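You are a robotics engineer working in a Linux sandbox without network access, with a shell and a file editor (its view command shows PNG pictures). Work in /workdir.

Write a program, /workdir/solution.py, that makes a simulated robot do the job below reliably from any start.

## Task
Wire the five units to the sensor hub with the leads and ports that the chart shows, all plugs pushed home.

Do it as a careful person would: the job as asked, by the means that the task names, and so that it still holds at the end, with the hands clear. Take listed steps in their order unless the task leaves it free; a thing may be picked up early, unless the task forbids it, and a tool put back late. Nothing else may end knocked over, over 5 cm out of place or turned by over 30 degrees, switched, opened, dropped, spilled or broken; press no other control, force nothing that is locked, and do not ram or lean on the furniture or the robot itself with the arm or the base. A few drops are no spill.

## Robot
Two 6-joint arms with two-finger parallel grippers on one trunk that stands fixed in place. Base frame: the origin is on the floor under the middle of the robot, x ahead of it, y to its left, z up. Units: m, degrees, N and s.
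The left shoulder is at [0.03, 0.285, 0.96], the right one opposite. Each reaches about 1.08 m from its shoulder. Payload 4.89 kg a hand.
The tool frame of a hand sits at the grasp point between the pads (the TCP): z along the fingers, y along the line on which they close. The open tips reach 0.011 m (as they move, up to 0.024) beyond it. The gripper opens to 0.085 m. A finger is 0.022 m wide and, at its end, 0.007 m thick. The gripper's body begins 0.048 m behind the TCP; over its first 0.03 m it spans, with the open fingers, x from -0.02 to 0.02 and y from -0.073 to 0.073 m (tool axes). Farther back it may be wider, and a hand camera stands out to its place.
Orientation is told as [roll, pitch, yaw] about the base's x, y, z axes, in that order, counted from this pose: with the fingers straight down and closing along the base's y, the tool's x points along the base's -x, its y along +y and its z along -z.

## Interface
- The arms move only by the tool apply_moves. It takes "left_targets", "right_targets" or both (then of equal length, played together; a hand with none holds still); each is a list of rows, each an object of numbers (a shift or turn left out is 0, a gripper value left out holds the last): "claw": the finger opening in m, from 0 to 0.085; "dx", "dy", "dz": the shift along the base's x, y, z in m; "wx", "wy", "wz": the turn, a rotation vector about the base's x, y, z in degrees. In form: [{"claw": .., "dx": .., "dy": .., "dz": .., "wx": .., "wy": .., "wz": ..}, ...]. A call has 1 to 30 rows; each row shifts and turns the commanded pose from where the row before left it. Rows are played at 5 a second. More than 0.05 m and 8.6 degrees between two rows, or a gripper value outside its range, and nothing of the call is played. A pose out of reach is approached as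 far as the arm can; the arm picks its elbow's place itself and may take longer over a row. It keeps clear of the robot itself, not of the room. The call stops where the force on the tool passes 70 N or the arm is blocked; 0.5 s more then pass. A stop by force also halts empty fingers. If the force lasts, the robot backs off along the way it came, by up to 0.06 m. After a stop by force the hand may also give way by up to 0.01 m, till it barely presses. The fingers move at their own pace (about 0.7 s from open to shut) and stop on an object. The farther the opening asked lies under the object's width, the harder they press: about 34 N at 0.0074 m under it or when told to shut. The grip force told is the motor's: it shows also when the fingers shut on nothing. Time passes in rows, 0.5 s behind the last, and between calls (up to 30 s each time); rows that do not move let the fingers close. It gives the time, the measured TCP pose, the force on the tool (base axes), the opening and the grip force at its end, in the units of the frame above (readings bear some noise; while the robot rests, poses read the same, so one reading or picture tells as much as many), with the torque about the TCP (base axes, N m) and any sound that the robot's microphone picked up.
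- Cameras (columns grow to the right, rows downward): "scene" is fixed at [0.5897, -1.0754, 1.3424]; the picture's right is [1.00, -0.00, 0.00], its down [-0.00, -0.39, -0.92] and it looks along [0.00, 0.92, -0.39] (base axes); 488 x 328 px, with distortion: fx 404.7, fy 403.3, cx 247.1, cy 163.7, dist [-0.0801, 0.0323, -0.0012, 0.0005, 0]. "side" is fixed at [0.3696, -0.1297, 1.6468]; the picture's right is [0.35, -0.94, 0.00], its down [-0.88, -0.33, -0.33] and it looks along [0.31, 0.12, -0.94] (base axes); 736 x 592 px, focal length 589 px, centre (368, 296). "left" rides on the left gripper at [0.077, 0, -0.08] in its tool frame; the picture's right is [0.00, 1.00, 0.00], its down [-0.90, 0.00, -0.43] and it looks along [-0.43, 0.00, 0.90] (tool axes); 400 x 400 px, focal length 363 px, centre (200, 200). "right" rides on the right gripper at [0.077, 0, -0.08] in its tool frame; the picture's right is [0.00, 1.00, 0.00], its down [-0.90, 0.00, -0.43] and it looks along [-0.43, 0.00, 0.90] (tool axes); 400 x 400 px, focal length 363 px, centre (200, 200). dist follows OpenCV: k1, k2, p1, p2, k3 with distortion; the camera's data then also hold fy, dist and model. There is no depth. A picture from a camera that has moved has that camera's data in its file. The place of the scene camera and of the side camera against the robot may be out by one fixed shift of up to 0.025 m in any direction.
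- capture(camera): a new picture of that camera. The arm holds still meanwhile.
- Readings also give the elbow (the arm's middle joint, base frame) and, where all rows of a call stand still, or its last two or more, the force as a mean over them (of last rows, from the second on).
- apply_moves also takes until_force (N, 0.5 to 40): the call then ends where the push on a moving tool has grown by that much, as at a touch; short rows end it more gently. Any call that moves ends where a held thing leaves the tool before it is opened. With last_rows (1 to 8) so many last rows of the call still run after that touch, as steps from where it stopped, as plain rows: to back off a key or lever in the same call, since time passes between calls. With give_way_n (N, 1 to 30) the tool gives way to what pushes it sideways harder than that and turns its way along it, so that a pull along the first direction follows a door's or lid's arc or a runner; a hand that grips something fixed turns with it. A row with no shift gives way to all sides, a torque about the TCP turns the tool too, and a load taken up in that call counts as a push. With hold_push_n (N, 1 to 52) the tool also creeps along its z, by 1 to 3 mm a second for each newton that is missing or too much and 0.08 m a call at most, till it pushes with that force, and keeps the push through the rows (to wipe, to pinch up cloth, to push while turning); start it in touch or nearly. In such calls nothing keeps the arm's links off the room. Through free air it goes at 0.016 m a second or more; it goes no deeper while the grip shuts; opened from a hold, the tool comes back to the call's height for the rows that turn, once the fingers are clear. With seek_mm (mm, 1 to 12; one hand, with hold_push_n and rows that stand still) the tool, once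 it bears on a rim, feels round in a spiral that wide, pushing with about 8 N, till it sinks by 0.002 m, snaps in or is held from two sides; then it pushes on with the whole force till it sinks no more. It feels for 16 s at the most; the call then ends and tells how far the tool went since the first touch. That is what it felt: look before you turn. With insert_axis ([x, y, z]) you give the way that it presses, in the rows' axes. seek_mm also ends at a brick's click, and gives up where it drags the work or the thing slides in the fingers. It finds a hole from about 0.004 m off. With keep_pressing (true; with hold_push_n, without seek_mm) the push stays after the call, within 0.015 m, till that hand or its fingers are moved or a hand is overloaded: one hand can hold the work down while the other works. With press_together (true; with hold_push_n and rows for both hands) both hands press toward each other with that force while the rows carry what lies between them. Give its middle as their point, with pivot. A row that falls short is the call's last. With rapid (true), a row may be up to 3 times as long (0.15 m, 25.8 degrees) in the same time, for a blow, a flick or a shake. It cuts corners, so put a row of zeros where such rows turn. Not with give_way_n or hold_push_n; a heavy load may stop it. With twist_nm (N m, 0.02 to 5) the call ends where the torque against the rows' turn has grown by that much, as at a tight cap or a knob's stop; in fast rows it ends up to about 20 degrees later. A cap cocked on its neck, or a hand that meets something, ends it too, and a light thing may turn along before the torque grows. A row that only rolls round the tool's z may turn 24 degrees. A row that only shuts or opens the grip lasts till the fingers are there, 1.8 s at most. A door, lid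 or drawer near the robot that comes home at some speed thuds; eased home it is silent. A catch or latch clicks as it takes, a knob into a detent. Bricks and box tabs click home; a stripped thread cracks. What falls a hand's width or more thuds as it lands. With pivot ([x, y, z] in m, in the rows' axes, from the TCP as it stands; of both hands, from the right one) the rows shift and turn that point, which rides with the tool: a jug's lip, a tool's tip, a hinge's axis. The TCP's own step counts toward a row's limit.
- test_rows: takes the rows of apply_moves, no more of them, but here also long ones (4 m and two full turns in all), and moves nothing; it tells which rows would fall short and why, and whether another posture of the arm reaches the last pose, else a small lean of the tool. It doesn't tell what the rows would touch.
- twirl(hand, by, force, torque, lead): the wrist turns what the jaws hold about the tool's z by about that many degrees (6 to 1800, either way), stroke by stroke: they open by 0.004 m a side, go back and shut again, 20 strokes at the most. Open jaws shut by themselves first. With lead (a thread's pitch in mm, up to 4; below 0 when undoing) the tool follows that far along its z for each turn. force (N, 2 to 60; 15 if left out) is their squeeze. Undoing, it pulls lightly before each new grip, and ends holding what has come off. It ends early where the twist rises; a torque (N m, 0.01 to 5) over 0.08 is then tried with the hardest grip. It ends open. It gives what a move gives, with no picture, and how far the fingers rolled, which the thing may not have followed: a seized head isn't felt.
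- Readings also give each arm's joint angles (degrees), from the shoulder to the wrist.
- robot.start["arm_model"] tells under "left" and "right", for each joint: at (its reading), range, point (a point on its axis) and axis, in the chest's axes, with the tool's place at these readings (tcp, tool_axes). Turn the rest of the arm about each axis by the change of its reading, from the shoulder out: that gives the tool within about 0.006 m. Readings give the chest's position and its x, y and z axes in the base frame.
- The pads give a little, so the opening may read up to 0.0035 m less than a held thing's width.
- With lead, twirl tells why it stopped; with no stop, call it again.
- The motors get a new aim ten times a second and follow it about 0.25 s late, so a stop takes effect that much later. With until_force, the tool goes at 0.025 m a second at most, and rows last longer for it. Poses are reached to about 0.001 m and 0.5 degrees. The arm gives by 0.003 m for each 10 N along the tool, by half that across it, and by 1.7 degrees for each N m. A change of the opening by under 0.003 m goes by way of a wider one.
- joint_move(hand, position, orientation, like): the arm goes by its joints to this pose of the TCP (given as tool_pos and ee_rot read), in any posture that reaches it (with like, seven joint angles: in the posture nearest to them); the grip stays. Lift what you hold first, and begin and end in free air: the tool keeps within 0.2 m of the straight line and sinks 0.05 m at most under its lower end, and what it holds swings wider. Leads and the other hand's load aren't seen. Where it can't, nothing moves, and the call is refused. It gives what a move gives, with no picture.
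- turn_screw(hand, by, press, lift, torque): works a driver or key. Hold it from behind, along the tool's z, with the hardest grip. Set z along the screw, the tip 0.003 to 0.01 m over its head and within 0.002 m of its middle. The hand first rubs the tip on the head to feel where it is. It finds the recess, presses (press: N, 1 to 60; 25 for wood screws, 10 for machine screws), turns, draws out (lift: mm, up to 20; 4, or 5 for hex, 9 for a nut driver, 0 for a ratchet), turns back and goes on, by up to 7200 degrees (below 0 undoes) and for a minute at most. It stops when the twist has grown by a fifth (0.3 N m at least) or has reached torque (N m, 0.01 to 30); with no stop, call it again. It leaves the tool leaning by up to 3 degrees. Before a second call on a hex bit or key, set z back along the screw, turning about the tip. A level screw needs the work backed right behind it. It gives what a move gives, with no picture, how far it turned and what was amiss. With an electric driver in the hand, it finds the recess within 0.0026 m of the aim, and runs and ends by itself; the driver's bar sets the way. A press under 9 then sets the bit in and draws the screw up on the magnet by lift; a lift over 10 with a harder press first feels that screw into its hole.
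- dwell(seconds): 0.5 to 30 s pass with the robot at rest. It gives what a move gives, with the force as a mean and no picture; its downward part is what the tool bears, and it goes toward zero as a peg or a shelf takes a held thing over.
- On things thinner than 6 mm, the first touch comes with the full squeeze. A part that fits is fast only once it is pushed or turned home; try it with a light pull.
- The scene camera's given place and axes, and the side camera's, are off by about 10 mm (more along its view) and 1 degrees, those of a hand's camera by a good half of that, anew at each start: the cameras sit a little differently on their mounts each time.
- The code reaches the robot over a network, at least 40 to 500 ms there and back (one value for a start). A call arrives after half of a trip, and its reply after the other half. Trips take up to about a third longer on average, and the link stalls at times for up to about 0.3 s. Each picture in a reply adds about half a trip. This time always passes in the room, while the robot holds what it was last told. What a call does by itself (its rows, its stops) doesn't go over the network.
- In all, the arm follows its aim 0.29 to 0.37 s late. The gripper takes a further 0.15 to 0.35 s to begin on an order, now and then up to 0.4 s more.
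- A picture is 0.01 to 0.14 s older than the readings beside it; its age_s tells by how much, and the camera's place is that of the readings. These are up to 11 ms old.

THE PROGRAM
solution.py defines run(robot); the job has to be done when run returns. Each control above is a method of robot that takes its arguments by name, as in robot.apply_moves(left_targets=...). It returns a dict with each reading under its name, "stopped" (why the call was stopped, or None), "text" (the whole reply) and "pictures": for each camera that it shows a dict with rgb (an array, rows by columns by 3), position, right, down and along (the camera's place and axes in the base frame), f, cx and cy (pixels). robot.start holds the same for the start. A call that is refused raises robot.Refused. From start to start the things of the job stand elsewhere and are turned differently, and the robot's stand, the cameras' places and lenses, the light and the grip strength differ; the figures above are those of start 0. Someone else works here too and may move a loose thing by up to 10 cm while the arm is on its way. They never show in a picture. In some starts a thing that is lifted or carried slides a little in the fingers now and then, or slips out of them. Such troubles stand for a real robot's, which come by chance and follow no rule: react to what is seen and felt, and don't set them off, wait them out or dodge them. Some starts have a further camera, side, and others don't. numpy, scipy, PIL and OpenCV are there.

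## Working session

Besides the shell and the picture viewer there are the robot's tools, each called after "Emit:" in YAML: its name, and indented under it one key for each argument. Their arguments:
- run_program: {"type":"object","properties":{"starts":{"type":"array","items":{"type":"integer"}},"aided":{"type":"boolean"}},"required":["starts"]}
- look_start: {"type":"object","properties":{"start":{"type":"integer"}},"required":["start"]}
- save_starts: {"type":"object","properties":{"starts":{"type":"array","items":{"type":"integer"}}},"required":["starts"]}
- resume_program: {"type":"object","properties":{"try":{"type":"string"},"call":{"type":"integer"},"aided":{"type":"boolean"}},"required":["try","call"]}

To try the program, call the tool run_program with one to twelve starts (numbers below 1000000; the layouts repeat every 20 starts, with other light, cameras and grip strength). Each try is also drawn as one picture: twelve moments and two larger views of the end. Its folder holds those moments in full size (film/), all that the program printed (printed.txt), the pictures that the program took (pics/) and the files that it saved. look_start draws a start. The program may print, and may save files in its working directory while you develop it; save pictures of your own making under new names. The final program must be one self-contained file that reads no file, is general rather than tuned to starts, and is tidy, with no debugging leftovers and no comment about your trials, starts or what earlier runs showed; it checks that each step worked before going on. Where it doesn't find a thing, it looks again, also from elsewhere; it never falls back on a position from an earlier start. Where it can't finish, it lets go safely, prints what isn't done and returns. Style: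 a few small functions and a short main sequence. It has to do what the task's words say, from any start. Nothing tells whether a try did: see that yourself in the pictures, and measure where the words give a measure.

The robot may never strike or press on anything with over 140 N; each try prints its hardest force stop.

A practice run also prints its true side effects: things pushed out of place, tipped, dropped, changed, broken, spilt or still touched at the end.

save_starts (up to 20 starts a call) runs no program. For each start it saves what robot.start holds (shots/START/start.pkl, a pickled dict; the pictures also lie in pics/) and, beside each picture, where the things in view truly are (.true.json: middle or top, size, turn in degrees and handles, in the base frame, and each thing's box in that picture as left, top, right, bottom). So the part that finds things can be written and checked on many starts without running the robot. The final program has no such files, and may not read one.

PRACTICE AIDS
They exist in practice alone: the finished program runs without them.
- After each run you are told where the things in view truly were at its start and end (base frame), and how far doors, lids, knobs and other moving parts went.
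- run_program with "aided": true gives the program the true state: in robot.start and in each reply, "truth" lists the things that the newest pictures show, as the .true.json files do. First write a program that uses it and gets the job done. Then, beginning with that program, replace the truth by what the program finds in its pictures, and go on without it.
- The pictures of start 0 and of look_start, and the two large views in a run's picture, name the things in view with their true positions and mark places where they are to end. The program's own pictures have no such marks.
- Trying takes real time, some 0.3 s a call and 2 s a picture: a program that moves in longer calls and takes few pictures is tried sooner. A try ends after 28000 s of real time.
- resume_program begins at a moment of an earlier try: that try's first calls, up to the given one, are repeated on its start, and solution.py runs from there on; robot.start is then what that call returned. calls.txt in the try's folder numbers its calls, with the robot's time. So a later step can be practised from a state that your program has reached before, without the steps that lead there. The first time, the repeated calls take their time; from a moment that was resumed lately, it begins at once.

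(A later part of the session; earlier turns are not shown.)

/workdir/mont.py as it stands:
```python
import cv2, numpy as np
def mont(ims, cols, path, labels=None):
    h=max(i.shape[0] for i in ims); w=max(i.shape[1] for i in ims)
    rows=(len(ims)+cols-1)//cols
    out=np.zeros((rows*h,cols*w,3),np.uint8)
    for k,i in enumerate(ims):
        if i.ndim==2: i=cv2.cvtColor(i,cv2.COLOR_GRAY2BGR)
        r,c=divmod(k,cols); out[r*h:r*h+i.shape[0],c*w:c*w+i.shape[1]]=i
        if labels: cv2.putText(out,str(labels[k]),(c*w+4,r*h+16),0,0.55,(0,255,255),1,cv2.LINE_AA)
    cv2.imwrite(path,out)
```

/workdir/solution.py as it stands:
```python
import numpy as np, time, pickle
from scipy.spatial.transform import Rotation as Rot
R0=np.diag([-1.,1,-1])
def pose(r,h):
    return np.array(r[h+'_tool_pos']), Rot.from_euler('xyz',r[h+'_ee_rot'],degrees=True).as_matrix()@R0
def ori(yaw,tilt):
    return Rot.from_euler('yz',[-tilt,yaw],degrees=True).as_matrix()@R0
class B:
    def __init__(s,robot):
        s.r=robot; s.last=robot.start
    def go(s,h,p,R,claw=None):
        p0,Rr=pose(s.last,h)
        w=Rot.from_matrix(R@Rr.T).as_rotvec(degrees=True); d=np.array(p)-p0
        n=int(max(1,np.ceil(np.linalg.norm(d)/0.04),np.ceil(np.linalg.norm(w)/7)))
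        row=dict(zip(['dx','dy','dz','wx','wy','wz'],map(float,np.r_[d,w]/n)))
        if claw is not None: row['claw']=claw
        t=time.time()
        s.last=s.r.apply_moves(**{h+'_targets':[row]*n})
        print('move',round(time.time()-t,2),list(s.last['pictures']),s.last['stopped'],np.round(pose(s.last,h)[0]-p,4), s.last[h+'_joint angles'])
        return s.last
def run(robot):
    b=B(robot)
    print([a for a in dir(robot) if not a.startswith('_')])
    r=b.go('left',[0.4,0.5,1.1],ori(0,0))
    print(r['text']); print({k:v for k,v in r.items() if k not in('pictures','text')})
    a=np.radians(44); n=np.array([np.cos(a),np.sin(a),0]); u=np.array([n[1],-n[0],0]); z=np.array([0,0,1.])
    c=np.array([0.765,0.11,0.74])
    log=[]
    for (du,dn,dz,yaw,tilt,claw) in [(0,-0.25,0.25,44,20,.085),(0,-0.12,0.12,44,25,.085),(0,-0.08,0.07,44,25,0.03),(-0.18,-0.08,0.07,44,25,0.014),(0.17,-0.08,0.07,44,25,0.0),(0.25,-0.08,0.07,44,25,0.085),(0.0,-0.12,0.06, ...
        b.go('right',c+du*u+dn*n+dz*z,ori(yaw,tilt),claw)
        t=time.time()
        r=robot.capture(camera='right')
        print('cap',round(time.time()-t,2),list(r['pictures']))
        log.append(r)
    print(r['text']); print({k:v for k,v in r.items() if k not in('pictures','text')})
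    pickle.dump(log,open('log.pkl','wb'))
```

Emit:
run_program:
  starts: [0]
  aided: true

```text
start 0: the program ran to its end; ended at 28 s after 19 calls; force stops 0; side effects: none; picture: runs/002_start0/film.png
truly, at the start (base frame, m): green lead middle [0.422, 0.099, 0.743]; green plug middle [0.498, 0.175, 0.747], turned -59.0 degrees; green plug middle [0.525, 0.128, 0.747], turned -59.0 degrees; red lead middle [0.529, 0.006, 0.744]; red plug middle [0.573, 0.113, 0.747], turned -31.0 degrees; red plug middle [0.598, 0.073, 0.748], turned -26.0 degrees; white lead middle [0.778, -0.264, 0.743]; white plug middle [0.797, -0.158, 0.747], turned -24.0 degrees; white plug middle [0.846, -0.18, 0.747], turned -24.0 degrees; blue lead middle [0.621, -0.13, 0.743]; blue plug middle [0.707, -0.066, 0.747], turned -68.0 degrees; blue plug middle [0.727, -0.116, 0.747], turned -68.0 degrees; yellow lead middle [0.605, -0.015, 0.744]; yellow plug middle [0.682, 0.058, 0.747], turned -60.0 degrees; yellow plug middle [0.709, 0.012, 0.747], turned -62.0 degrees; wiring chart middle [0.895, 0.218, 0.873], turned -46.0 degrees
truly, at the end (base frame, m): green lead middle [0.422, 0.099, 0.743]; green plug middle [0.498, 0.175, 0.747], turned -59.0 degrees; green plug middle [0.525, 0.128, 0.747], turned -59.0 degrees; red lead middle [0.529, 0.006, 0.744]; red plug middle [0.573, 0.113, 0.747], turned -31.0 degrees; red plug middle [0.598, 0.073, 0.748], turned -26.0 degrees; white lead middle [0.778, -0.264, 0.743]; white plug middle [0.797, -0.158, 0.747], turned -24.0 degrees; white plug middle [0.846, -0.18, 0.747], turned -24.0 degrees; blue lead middle [0.621, -0.13, 0.743]; blue plug middle [0.707, -0.066, 0.747], turned -68.0 degrees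; blue plug middle [0.727, -0.116, 0.747], turned -68.0 degrees; yellow lead middle [0.605, -0.015, 0.744]; yellow plug middle [0.682, 0.058, 0.747], turned -60.0 degrees; yellow plug middle [0.709, 0.012, 0.747], turned -62.0 degrees; wiring chart middle [0.895, 0.218, 0.873], turned -46.0 degrees
: None, 'taken': '', 'truth': [{'name': 'green lead', 'centre': [0.422, 0.099, 0.743], 'corners': [[0.357, 0.088, 0.742], [0.38, 0.051, 0.742], [0.507, 0.117, 0.747], [0.479, 0.164, 0.747]], 'top_z': 0.747}, {'name': 'green plug', 'centre': [0.498, 0.175, 0.747], 'size': [0.014, 0.014, 0.048], 'yaw': -59.0, 'tilt': 90, 'foot_top_z': [0.74, 0.754]}, {'name': 'green plug', 'centre': [0.525, 0.128, 0.747], 'size': [0.014, 0.014, 0.048], 'yaw': -59.0, 'tilt': 90, 'foot_top_z': [0.74, 0.754]}, {'name': 'red lead', 'centre': [0.529, 0.006, 0.744], 'corners': [[0.562, 0.094, 0.747], [0.474, -0.03, 0.742], [0.506, -0.057, 0.742], [0.588, 0.053, 0.748]], 'top_z': 0.748}, {'name': 'red plug', 'centre': [0.573, 0.113, 0.747], 'size': [0.014, 0.014, 0.048], 'yaw': -31.0, 'tilt': 90, 'foot_top_z': [0.74, 0.754]}, {'name': 'red plug', 'centre': [0.598, 0.073, 0.748], 'size': [0.014, 0.014, 0.048], 'yaw': -26.0, 'tilt': 88, 'foot_top_z': [0.74, 0.756]}, {'name': 'white lead', 'centre': [0.778, -0.264, 0.743], 'corners': [[0.788, -0.178, 0.747], [0.731, -0.31, 0.742], [0.771, -0.327, 0.742], [0.837, -0.2, 0.747]], 'top_z': 0.747}, {'name': 'white plug', 'centre': [0.797, -0.158, 0.747], 'size': [0.014, 0.014, 0.048], 'yaw': -24.0, 'tilt': 90, 'foot_top_z': [0.74, 0.754]}, {'name': 'white plug', 'centre': [0.846, -0.18, 0.747], 'size': [0.014, 0.014, 0.048], 'yaw': -24.0, 'tilt': 90, 'foot_top_z': [0.74, 0.754]}, {'name': 'blue lead', 'centre': [0.621, -0.13, 0.743], 'corners': [[0.557, -0.136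, 0.742], [0.572, -0.169, 0.742], [0.707, -0.124, 0.747], [0.686, -0.074, 0.747]], 'top_z': 0.747}, {'name': 'blue plug', 'centre': [0.707, -0.066, 0.747], 'size': [0.014, 0.014, 0.048], 'yaw': -68.0, 'tilt': 90, 'foot_top_z': [0.74, 0.754]}, {'name': 'blue plug', 'centre': [0.727, -0.116, 0.747], 'size': [0.014, 0.014, 0.048], 'yaw': -68.0, 'tilt': 90, 'foot_top_z': [0.74, 0.754]}, {'name': 'yellow lead', 'centre': [0.605, -0.015, 0.744], 'corners': [[0.543, -0.024, 0.746], [0.565, -0.063, 0.747], [0.69, 0.001, 0.747], [0.663, 0.047, 0.747]], 'top_z': 0.748}, {'name': 'yellow plug', 'centre': [0.682, 0.058, 0.747], 'size': [0.014, 0.014, 0.048], 'yaw': -60.0, 'tilt': 90, 'foot_top_z': [0.74, 0.754]}, {'name': 'yellow plug', 'centre': [0.709, 0.012, 0.747], 'size': [0.014, 0.014, 0.048], 'yaw': -62.0, 'tilt': 90, 'foot_top_z': [0.74, 0.754]}, {'name': 'wiring chart', 'centre': [0.895, 0.218, 0.873], 'size': [0.42, 0.193, 0.265], 'yaw': -46.0, 'tilt': 0, 'foot_top_z': [0.74, 1.005]}]}
```

```bash
cd /workdir; ls runs/* runs/002_start0/pics; cut -c1-900 runs/002_start0/printed.txt; cat runs/002_start0/calls.txt
```

```text
runs/002_start0:
calls.txt
film
film.png
log.pkl
pics
printed.txt
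solution.py

runs/002_start0/pics:
000_left.json
000_left.png
000_right.json
000_right.png
000_scene.json
000_scene.png
000_side.json
000_side.png
004_right.json
004_right.png
006_right.json
006_right.png
008_right.json
008_right.png
011_right.json
011_right.png
014_right.json
014_right.png
016_right.json
016_right.png
018_right.json
018_right.png
021_right.json
021_right.png
024_right.json
024_right.png
['Refused', 'start']
move 2.28 [] None [ 0.0006 -0.0002  0.0003] [-35.9, -23.4, 0.0, 114.6, 91.1, 89.7, -35.9]
t: 2.6
left_tool_pos: [0.4006, 0.4998, 1.1003]
left_ee_rot: [-0.2, -0.2, 0.0]
left_contact_force: [-0.1, -0.3, -1.3]
left_moment: [0.04, 0.01, -0.02]
left_opening: 0.0852
left_gripper_force: 0.0
left_joint angles: [-35.9, -23.4, 0.0, 114.6, 91.1, 89.7, -35.9]
left_elbow: [-0.0751, 0.3169, 1.3493]
right_tool_pos: [0.6149, -0.2711, 1.021]
right_ee_rot: [0.0, 0.0, 0.0]
right_contact_force: [0.0, 0.1, 0.0]
right_moment: [0.01, -0.02, -0.02]
right_opening: 0.085
right_gripper_force: 0.1
right_joint angles: [1.5, 11.3, 0.0, 95.6, 106.9, 90.0, 1.6]
right_elbow: [0.1439, -0.412, 1.3761]
left joints allow a turn about the tool's z of: [140.0, -210.0]
chest position: [-0.0, -0.0002, 0.96]
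chest axes: [[1.0, 0.0001, 0.0], [-0.0001, 1.0, 0.0001], [0.0, -0.0001, 1.0]]
{'stopped': None, 't': 2.6, 'left_tool_pos': [0.4006, 0.4998, 1.1003], 'left_ee_rot': [-0.2, -0.2, 0.0], 'left_contact_force': [-0.1, -0.3, -1.3], 'left_moment': [0.04, 0.01, -0.02], 'left_opening': 0.0852, 'left_gripper_force': 0.0, 'left_joint angles': [-35.9, -23.4, 0.0, 114.6, 91.1, 89.7, -35.9], 'left_elbow': [-0.0751, 0.3169, 1.3493], 'right_tool_pos': [0.6149, -0.2711, 1.021], 'right_ee_rot': [0.0, 0.0, 0.0], 'right_contact_force': [0.0, 0.1, 0.0], 'right_moment': [0.01, -0.02, -0.02], 'right_opening': 0.085, 'right_gripper_force': 0.1, 'right_joint angles': [1.5, 11.3, 0.0, 95.6, 106.9, 90.0, 1.6], 'right_elbow': [0.1439, -0.412, 1.3761], "left joints allow a turn about the tool's z of": [140.0, -210.0], 'chest position': [-0.0, -0.0002, 0.96], 'chest axes': [[1.0, 0.0001, 0.0], [-0.0001, 1.0, 0.0001], [0.0, -0.0001, 1.0]], 'truth': [{'name': 'green lead', 'centre': [0.422, 0.099
move 1.81 [] None [-0.0004 -0.     -0.0011] [18.7, 13.3, 0.0, 105.3, 136.8, 81.7, -24.1]
cap 2.58 ['right']
move 2.29 [] None [ 0.0002  0.0001 -0.0001] [22.8, 37.8, 0.0, 93.1, 154.4, 81.0, -19.3]
cap 1.47 ['right']
move 1.56 [] None [ 0.001  -0.0001  0.0011] [24.0, 46.3, 0.0, 86.1, 156.4, 81.7, -18.3]
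cap 1.22 ['right']
move 1.67 [] None [-0.0006  0.0002 -0.0002] [38.8, 46.1, 0.0, 87.0, 158.0, 87.7, -4.7]
cap 1.21 ['right']
move 2.77 [] None [0.001  0.0003 0.0005] [11.7, 50.8, 0.0, 76.0, 148.1, 76.6, -29.9]
cap 1.45 ['right']
move 1.36 [] None [-0.0005  0.0002  0.0002] [6.9, 54.4, 0.0, 68.6, 143.4, 75.7, -34.3]
cap 1.16 ['right']
move 2.25 [] None [ 0.0003 -0.0003 -0.0007] [25.8, 48.0, 0.0, 73.2, 121.3, 90.3, -18.0]
cap 1.16 ['right']
move 2.62 [] None [0.0004 0.     0.0006] [25.8, 50.7, 0.0, 71.0, 121.4, 89.7, -64.3]
cap 1.19 ['right']
move 3.15 [] None [-0.0002 -0.0003 -0.0005] [22.4, 33.1, 0.0, 93.3, 159.5, 78.0, -18.2]
cap 1.41 ['right']
taken
{'stopped': None, 'taken': '', 'truth': [{'name': 'green lead', 'centre': [0.422, 0.099, 0.743], 'corners': [[0.357, 0.088, 0.742], [0.38, 0.051, 0.742], [0.507, 0.117, 0.747], [0.479, 0.164, 0.747]], 'top_z': 0.747}, {'name': 'green plug', 'centre': [0.498, 0.175, 0.747], 'size': [0.014, 0.014, 0.048], 'yaw': -59.0, 'tilt': 90, 'foot_top_z': [0.74, 0.754]}, {'name': 'green plug', 'centre': [0.525, 0.128, 0.747], 'size': [0.014, 0.014, 0.048], 'yaw': -59.0, 'tilt': 90, 'foot_top_z': [0.74, 0.754]}, {'name': 'red lead', 'centre': [0.529, 0.006, 0.744], 'corners': [[0.562, 0.094, 0.747], [0.474, -0.03, 0.742], [0.506, -0.057, 0.742], [0.588, 0.053, 0.748]], 'top_z': 0.748}, {'name': 'red plug', 'centre': [0.573, 0.113, 0.747], 'size': [0.014, 0.014, 0.048], 'yaw': -31.0, 'tilt': 90, 'foot_top_z': [0.74, 0.754]}, {'name': 'red plug', 'centre': [0.598, 0.073, 0.748], 'size': [0.014, 0.014, 0
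1 2.6 s apply_moves
2 5.0 s apply_moves
3 5.4 s capture
4 7.5 s apply_moves
5 8.0 s capture
6 10.2 s apply_moves
7 10.6 s capture
8 12.8 s apply_moves
9 13.2 s capture
10 16.1 s apply_moves
11 16.5 s capture
12 18.0 s apply_moves
13 18.4 s capture
14 21.0 s apply_moves
15 21.3 s capture
16 23.9 s apply_moves
17 24.3 s capture
18 27.2 s apply_moves
19 27.6 s capture
```

```bash
cd /workdir; python3 -c "
from mont import *
import glob
fs=sorted(glob.glob('runs/002_start0/pics/*_right.png'))[1:]
mont([cv2.resize(cv2.imread(f),None,fx=1.3,fy=1.3,interpolation=cv2.INTER_CUBIC) for f in fs],3,'v/a.png',[f[-13:] for f in fs])
"; cat runs/002_start0/pics/008_right.json
```

```text
{"position": [0.6343, -0.0181, 0.8506], "right": [-0.6956, 0.7184, -0.0029], "down": [0.4522, 0.441, 0.7753], "along": [0.5583, 0.538, -0.6316], "f": 363.4, "cx": 200.0, "cy": 200.0, "age_s": 0.05}
```

View /workdir/v/a.png

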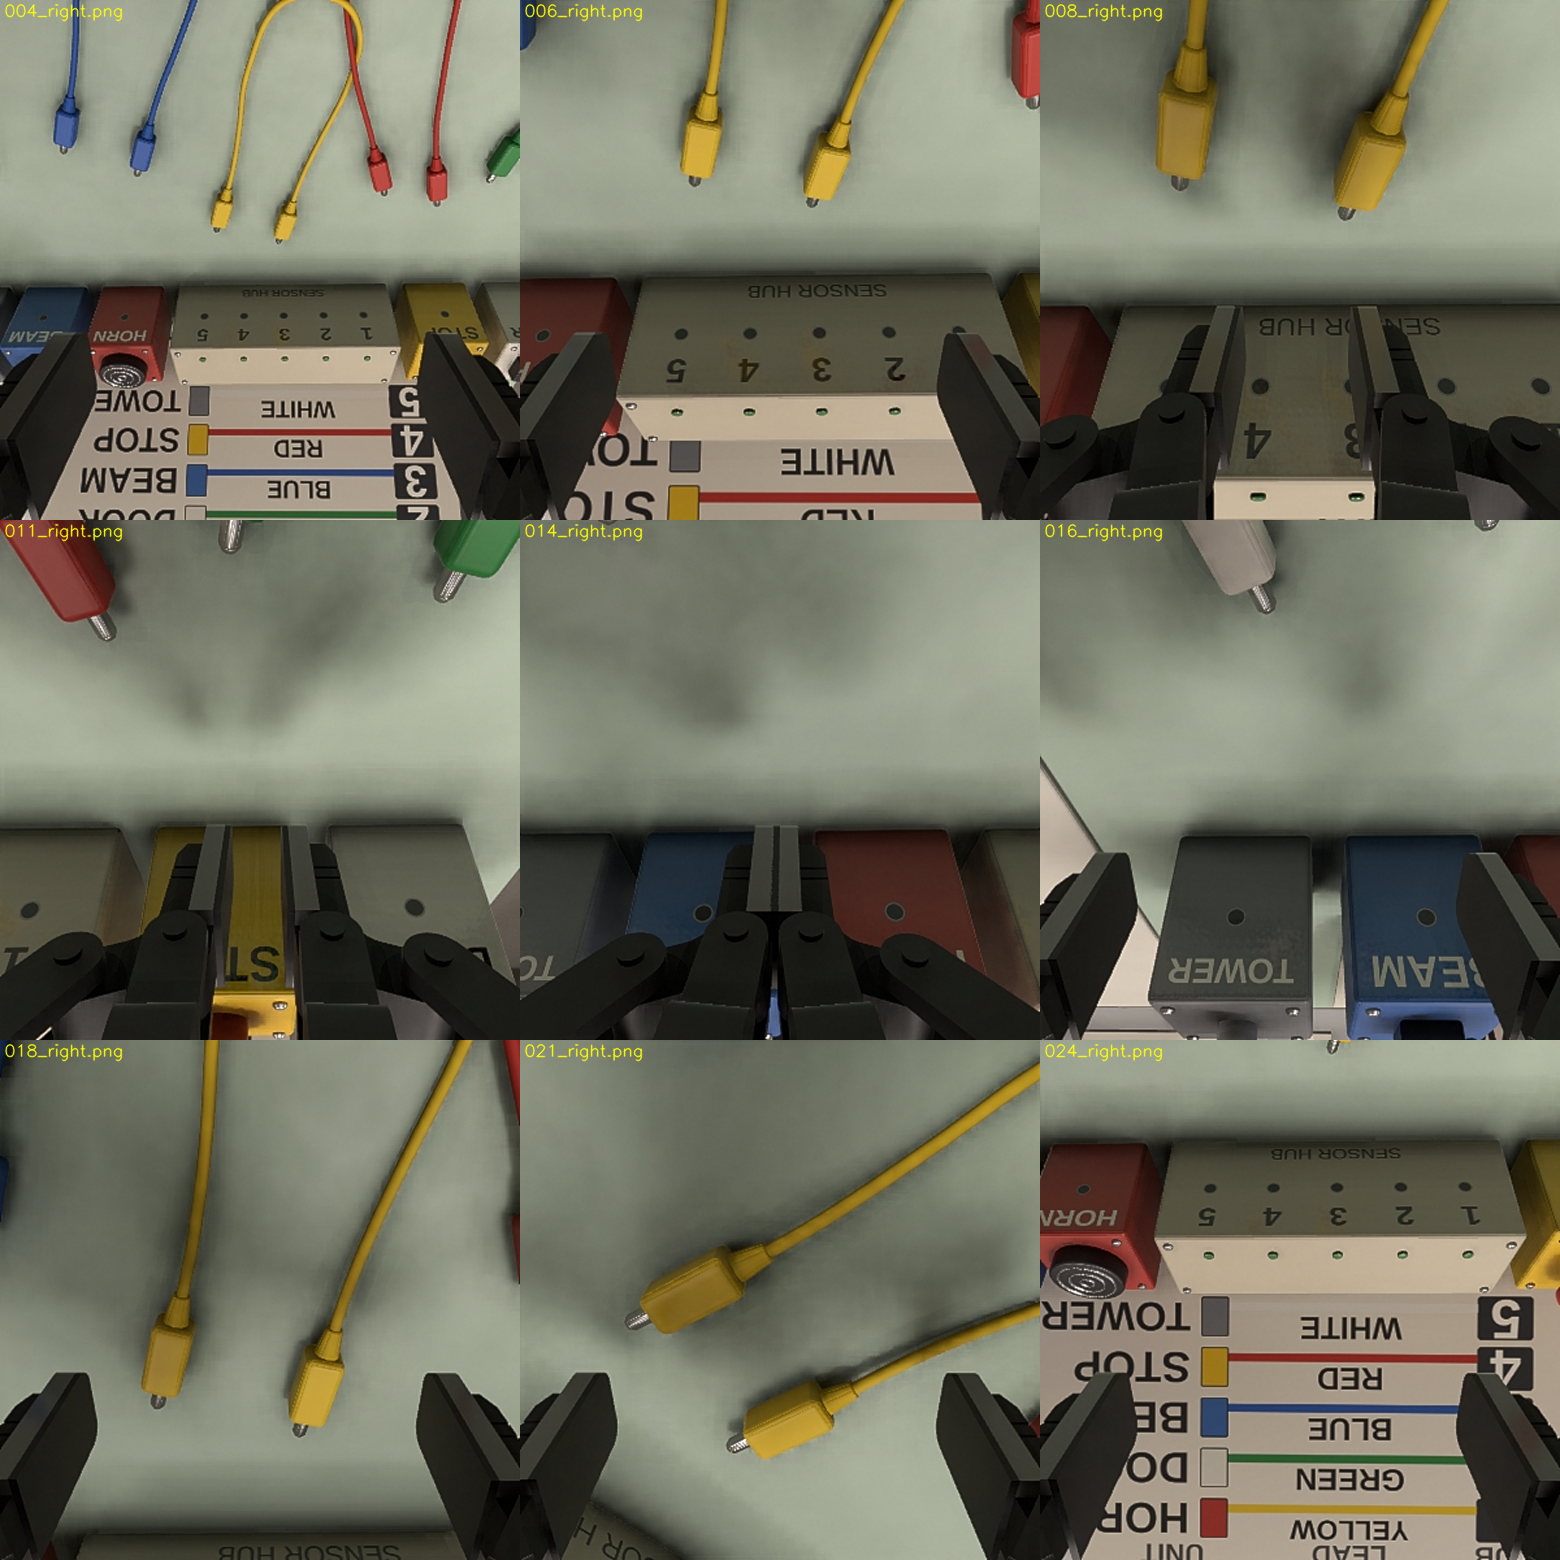

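```bash
cd /workdir; cat > tools.py <<'E'
import cv2, numpy as np, json, glob, pickle
from mont import mont
def load(f):
    d=json.load(open(f[:-4]+'.json'))
    p={k:(np.array(v) if isinstance(v,list) else v) for k,v in d.items()}
    p['rgb']=cv2.imread(f)[:,:,::-1].copy(); return p
def Rc(p): return np.array([p['right'],p['down'],p['along']]).T
def ray(p,uv):
    d=Rc(p)@np.array([(uv[0]-p['cx'])/p['f'],(uv[1]-p['cy'])/p['f'],1]); return d/np.linalg.norm(d)
def proj(p,X):
    c=(np.asarray(X)-p['position'])@Rc(p); return c[...,:2]/c[...,2:]*p['f']+[p['cx'],p['cy']]
def tri(obs):
    A=np.zeros((3,3));b=np.zeros(3)
    for p,uv in obs:
        d=ray(p,uv);M=np.eye(3)-np.outer(d,d);A+=M;b+=M@p['position']
    X=np.linalg.solve(A,b); return X,[np.round(proj(p,X)-uv,1) for p,uv in obs]
def onz(p,uv,z):
    d=ray(p,uv); return p['position']+d*(z-p['position'][2])/d[2]
E
python3 -c "
from tools import *
np.set_printoptions(precision=4,suppress=True)
P={k:load(f'runs/002_start0/pics/{k:03d}_right.png') for k in [4,6,8,11,14,16,18,21,24]}
ks=[4,6,8,11,14,16,18,21,24]
def o(k,x,y):
    i=ks.index(k); return (P[k],np.array([(x-520*(i%3))/1.3,(y-520*(i//3))/1.3]))
a=np.radians(44); B=np.array([[np.sin(a),-np.cos(a),0],[np.cos(a),np.sin(a),0],[0,0,1]])
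c=np.array([0.765,0.11,0.74])
for name,obs in dict(p5=[o(4,203,316),o(6,681,333),o(8,1170,386),o(24,1210,1188)],p4=[o(4,243,316),o(6,750,333),o(8,1260,386),o(24,1273,1188)],p3=[o(4,284,316),o(6,819,332),o(24,1336,1187)],p2=[o(4,324,315),o(6,889,332),o(8,1446,386),o(24,1400,1187)],p1=[o(4,364,315),o(8,1540,386),o(24,1465,1186)],horn=[o(4,127,317),o(6,542,335),o(14,894,911),o(24,1083,1189)],beam=[o(4,43,318),o(14,703,913),o(16,1425,917)],led3=[o(4,284,359),o(6,821,411),o(8,1355,496),o(24,1337,1255)],led5=[o(4,202,359),o(6,677,412),o(24,1209,1255)],
   topl=[o(4,172,346),o(6,617,397),o(24,1155,1237)],botl=[o(4,180,285),o(6,647,277),o(8,1123,306),o(24,1182,1143)]).items():
    X,r=tri(obs); print(name,B@(X-c),r)
"
python3 -c "
from tools import *
a=cv2.imread('runs/002_start0/pics/021_right.png')[130:340,60:300]
b=cv2.imread('runs/002_start0/pics/016_right.png')[230:400,100:340]
c=cv2.imread('runs/002_start0/pics/011_right.png')[0:120,0:400]
mont([cv2.resize(x,None,fx=3.5,fy=3.5,interpolation=cv2.INTER_CUBIC) for x in (a,b)],2,'v/a.png')"
```

```text
p5 [ 0.0529 -0.0042  0.0302] [array([-0.5,  0.1]), array([0.2, 0.6]), array([ 1. , -0.2]), array([-0.1, -0.7])]
p4 [ 0.0165 -0.004   0.03  ] [array([-0.7,  0.1]), array([-0.1,  0.4]), array([ 1.7, -0.2]), array([ 0.1, -0.5])]
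p3 [-0.0209 -0.0021  0.028 ] [array([-1.1, -0.2]), array([ 0.5, -0. ]), array([1.2, 0.4])]
p2 [-0.0576 -0.0044  0.0295] [array([-1. ,  0.3]), array([-0.,  0.]), array([ 0.6, -0.9]), array([1.3, 0. ])]
p1 [-0.0944 -0.0057  0.03  ] [array([-0.7,  0. ]), array([ 0.2, -0.8]), array([1. , 0.4])]
horn [ 0.1247 -0.0044  0.0314] [array([-2.4,  0.1]), array([2.5, 0.7]), array([1. , 0.4]), array([ 1.1, -1.1])]
beam [ 0.2006 -0.0019  0.0307] [array([-0.6,  0.2]), array([1.8, 0.2]), array([-0.7, -0.7])]
led3 [-0.0202  0.0101  0.067 ] [array([-0.8,  0.2]), array([0.1, 0.4]), array([ 1.7, -0.6]), array([ 0.2, -0.2])]
led5 [0.0519 0.0096 0.0675] [array([-0.5,  0.3]), array([0.9, 0.3]), array([ 0. , -0.7])]
topl [ 0.0766 -0.0098  0.0681] [array([-1.2,  1.2]), array([1.4, 0.8]), array([ 0.8, -2.7])]
botl [ 0.0767 -0.0071 -0.005 ] [array([0.5, 0.3]), array([0. , 0.6]), array([5.7, 1.4]), array([-4.9, -2.4])]
```

View /workdir/v/a.png

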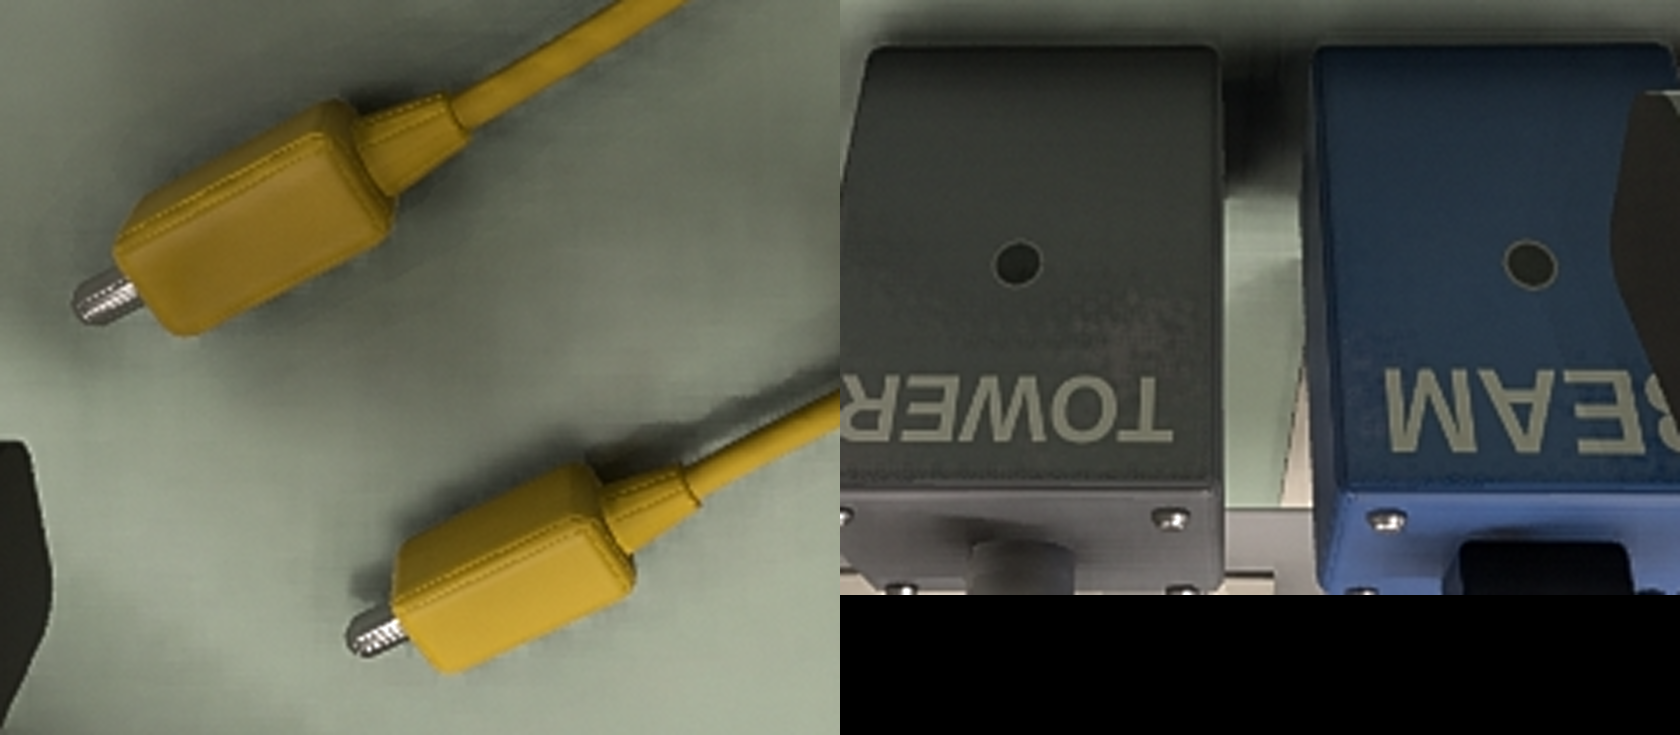

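```bash
cd /workdir; cat > coarse.py <<'E'
import numpy as np, cv2, pickle, json, glob, time
from mont import mont
def project(p,X):
    c=(np.asarray(X,float)-p['position'])@np.array([p['right'],p['down'],p['along']]).T
    z=np.maximum(c[...,2],1e-3); x,y=c[...,0]/z,c[...,1]/z
    if p.get('dist') is not None:
        k1,k2,p1,p2,k3=p['dist']; r=np.minimum(x*x+y*y,2.0); g=1+r*(k1+r*(k2+r*k3))
        x,y=x*g+2*p1*x*y+p2*(r+2*x*x), y*g+p1*(r+2*y*y)+2*p2*x*y
    return np.stack([p['f']*x+p['cx'],p.get('fy',p['f'])*y+p['cy']],-1)
def hue_masks(rgb):
    h,s,v=cv2.split(cv2.cvtColor(rgb.astype(np.float32)/255,cv2.COLOR_RGB2HSV))
    ok=v>0.1
    return dict(red=ok&((h<16)|(h>340))&(s>0.5),yellow=ok&(h>34)&(h<60)&(s>0.62),blue=ok&(h>204)&(h<240)&(s>0.42))
def coarse(pics):
    step=0.01
    xs=np.arange(0.0,1.4,step); ys=np.arange(-0.9,0.9,step)
    G=np.stack(np.meshgrid(xs,ys,[0.78],indexing='ij'),-1)[:,:,0]
    maps={c:0 for c in ('red','yellow','blue')}
    for p in pics:
        uv=project(p,G).astype(np.float32)
        for c,m in hue_masks(p['rgb']).items():
            o=cv2.remap(m.astype(np.float32),uv[...,0],uv[...,1],cv2.INTER_LINEAR)
            maps[c]=maps[c]+cv2.blur(o,(5,5))
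    best=(-1,)
    for a in np.radians(np.arange(-88,89,2)):
        u=np.array([np.sin(a),-np.cos(a)])
        sc=1
        for c,d in dict(yellow=-0.147,red=0.147,blue=0.222).items():
            sc=sc*cv2.warpAffine(maps[c],np.array([[1,0,-d*u[1]/step],[0,1,-d*u[0]/step]]),maps[c].shape[::-1])
        i=np.unravel_index(np.argmax(sc),sc.shape)
        if sc[i]>best[0]: best=(sc[i],G[i],np.degrees(a))
    return best
if __name__=='__main__':
  for k in range(20):
    s=pickle.load(open(f'shots/{k}/start.pkl','rb'))
    ch=[t for f in glob.glob(f'shots/{k}/pics/*.true.json') for t in json.load(open(f))['things'] if t['name']=='wiring chart']
    out=[]
    for cams in (['scene','left','right','side'],['scene','left','right'],['scene']):
        sc,c,a=coarse([s['pictures'][n] for n in cams])
        if ch:
            t=np.radians(ch[0]['yaw']); d=c[:2]-ch[0]['centre'][:2]
            out.append(f"{sc:.2f} u{d@[np.cos(t),np.sin(t)]:+.3f} n{d@[-np.sin(t),np.cos(t)]:+.3f} a{a-90-ch[0]['yaw']:+.0f}")
        else: out.append(f'{sc:.2f} {c} {a}')
    print(k,' | '.join(out), ch[0]['centre'] if ch else None, ch[0]['yaw'] if ch else None)
E
time python3 coarse.py
```

```text
0 3.24 u-0.024 n-0.151 a+0 | 1.21 u-0.016 n-0.158 a+2 | 0.43 u-0.001 n-0.200 a+0 [0.895, 0.218, 0.873] -46.0
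1 3.00 u-0.056 n-0.135 a+3 | 1.10 u-0.056 n-0.135 a+3 | 0.42 u-0.056 n-0.135 a+3 [0.865, 0.186, 0.873] -45.0
2 2.08 u-0.042 n-0.163 a+3 | 0.57 u-0.035 n-0.170 a+3 | 0.19 u-0.028 n-0.177 a+3 [0.865, 0.186, 0.873] -45.0
3 2.64 u-0.038 n-0.195 a+0 | 0.74 u-0.038 n-0.195 a-4 | 0.17 u-0.060 n-0.230 a+2 [0.863, 0.184, 0.873] -44.0
4 1.18 u-0.049 n-0.158 a+0 | 0.33 u-0.069 n-0.150 a+2 | 0.16 u-0.069 n-0.150 a+2 [0.862, 0.185, 0.873] -42.0
5 1.86 u-0.032 n-0.176 a-2 | 0.97 u-0.018 n-0.204 a-2 | 0.65 u-0.018 n-0.204 a-2 [0.929, 0.179, 0.873] -46.0
6 1.60 u-0.064 n-0.161 a+2 | 0.45 u-0.036 n-0.175 a-4 | 0.15 u-0.078 n-0.146 a+6 [0.858, 0.111, 0.873] -44.0
7 0.84 u-0.035 n-0.184 a+1 | 0.21 u-0.035 n-0.184 a+1 | 0.14 u-0.035 n-0.170 a-3 [0.905, 0.225, 0.873] -45.0
8 1.24 u-0.049 n-0.148 a+3 | 0.20 u+0.028 n-0.113 a+1 | 0.17 u+0.028 n-0.113 a+1 [0.9, 0.08, 0.873] -45.0
9 1.39 u-0.028 n-0.170 a-1 | 0.74 u-0.013 n-0.185 a-3 | 0.53 u-0.013 n-0.199 a-1 [0.9, 0.221, 0.873] -45.0
10 0.71 u-0.021 n-0.163 a+1 | 0.21 u-0.035 n-0.177 a-3 | 0.13 u-0.141 n-0.114 a+5 [0.9, 0.221, 0.873] -45.0
11 3.83 [0.8  0.08 0.78] 48.00000000000001 | 1.66 [0.81 0.08 0.78] 46.0 | 0.52 [ 0.78 -0.01  0.78] 42.0 None None
12 1.75 u-0.035 n-0.156 a+1 | 0.60 u-0.028 n-0.149 a+1 | 0.35 u-0.028 n-0.149 a+1 [0.865, 0.186, 0.873] -45.0
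13 2.06 u-0.028 n-0.156 a+3 | 0.65 u-0.035 n-0.135 a+1 | 0.14 u+0.029 n-0.185 a-1 [0.9, 0.221, 0.873] -45.0
14 2.76 u-0.046 n-0.170 a+3 | 1.87 u-0.039 n-0.177 a+1 | 0.20 u-0.053 n-0.177 a+3 [0.866, 0.182, 0.873] -47.0
15 1.77 u-0.063 n-0.183 a+1 | 0.48 u-0.070 n-0.176 a+1 | 0.28 u-0.077 n-0.169 a+1 [0.794, 0.115, 0.873] -45.0
16 3.20 u-0.055 n-0.183 a+4 | 0.71 u-0.055 n-0.169 a+4 | 0.29 u-0.076 n-0.177 a+6 [0.84, 0.148, 0.873] -46.0
17 1.88 u-0.042 n-0.156 a+1 | 0.30 u-0.042 n-0.156 a+1 | 0.17 u+0.028 n-0.099 a+1 [0.9, 0.08, 0.873] -45.0
18 2.53 u-0.043 n-0.162 a+3 | 0.75 u-0.036 n-0.155 a+3 | 0.28 u-0.064 n-0.183 a+1 [0.865, 0.044, 0.873] -45.0
19 2.31 u-0.042 n-0.163 a-1 | 0.81 u-0.049 n-0.170 a-1 | 0.53 u-0.049 n-0.170 a-1 [0.865, 0.186, 0.873] -45.0
real	0m4.462s
user	0m4.208s
sys	0m0.300s
```

```bash
cd /workdir; python3 - <<'E'
src=open('coarse.py').read().split("if __name__")[0].replace("from mont import mont\n","")
src+='''
from scipy.spatial.transform import Rotation as Rot
R0=np.diag([-1.,1,-1])
CAMP=np.array([0.077,0,-0.08]); ALONG=np.array([-0.4306,0,0.9025])
def pose(r,h):
    return np.array(r[h+'_tool_pos']), Rot.from_euler('xyz',r[h+'_ee_rot'],degrees=True).as_matrix()@R0
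def ori(yaw,tilt,roll=0):
    return Rot.from_euler('yxz',[-tilt,roll,yaw],degrees=True).as_matrix()@R0
class B:
    def __init__(s,robot):
        s.r=robot; s.last=robot.start; s.log=[]
    def go(s,h,p,R,claw=None,settle=1):
        p0,Rr=pose(s.last,h)
        w=Rot.from_matrix(R@Rr.T).as_rotvec(degrees=True); d=np.array(p)-p0
        n=int(max(1,np.ceil(np.linalg.norm(d)/0.04),np.ceil(np.linalg.norm(w)/7)))
        row=dict(zip(['dx','dy','dz','wx','wy','wz'],map(float,np.r_[d,w]/n)))
        if claw is not None: row['claw']=claw
        s.last=s.r.apply_moves(**{h+'_targets':[row]*n+[{}]*settle})
        e=np.round(pose(s.last,h)[0]-p,4)
        if s.last['stopped'] or np.abs(e).max()>0.003: print('move',s.last['stopped'],e, s.last[h+'_joint angles'])
        return s.last
    def look(s,X,R,D,tag):
        s.go('right',X-R@(CAMP+D*ALONG),R)
        p=s.r.capture(camera='right')['pictures']['right']
        s.log.append(dict(p,tag=tag,tool=pose(s.last,'right')))
        return p
def run(robot):
    b=B(robot)
    b.go('left',[0.3,0.62,1.15],ori(0,0))
    sc,c,a=coarse(list(robot.start['pictures'].values()))
    z=np.array([0,0,1.])
    def frame(a):
        n=np.array([np.cos(np.radians(a)),np.sin(np.radians(a)),0]); return np.array([n[1],-n[0],0]),n
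    u,n=frame(a)
    p=b.look(c+0.035*u,ori(a,10),0.62,'over')
    sc,c,a=coarse([p]); u,n=frame(a); c=c-0.025*n
    print(sc,c,a)
    b.look(c+0.04*u+0.1*n+0.08*z,ori(a,35),0.5,'chart')
    for du,dy,t,r,D in [(-0.17,0,30,0,.25),(-0.13,30,30,0,.25),(-0.08,-30,30,0,.25),(-0.03,-30,25,25,.25),(0.03,30,25,-25,.25),(0.07,0,40,0,.25),(0.15,30,30,0,.25),(0.2,-30,30,0,.25),(0.23,0,30,0,.25),(0.1,0,10,0,.25)]:
        b.look(c+du*u,ori(a+dy,t,r),D,'ports')
    for du in (0.2,0.03,-0.14):
        b.look(c+du*u-0.17*n-0.04*z,ori(a,-10),0.4,'table')
    for du in (-0.2,-0.1,0.0,0.1,0.2,0.27):
        b.look(c+du*u-0.11*n-0.04*z,ori(a,0),0.22,'close')
    pickle.dump(dict(log=b.log,c=c,a=a),open('log.pkl','wb'))
'''
open('solution.py','w').write(src)
E
```

```text
(no output)
```

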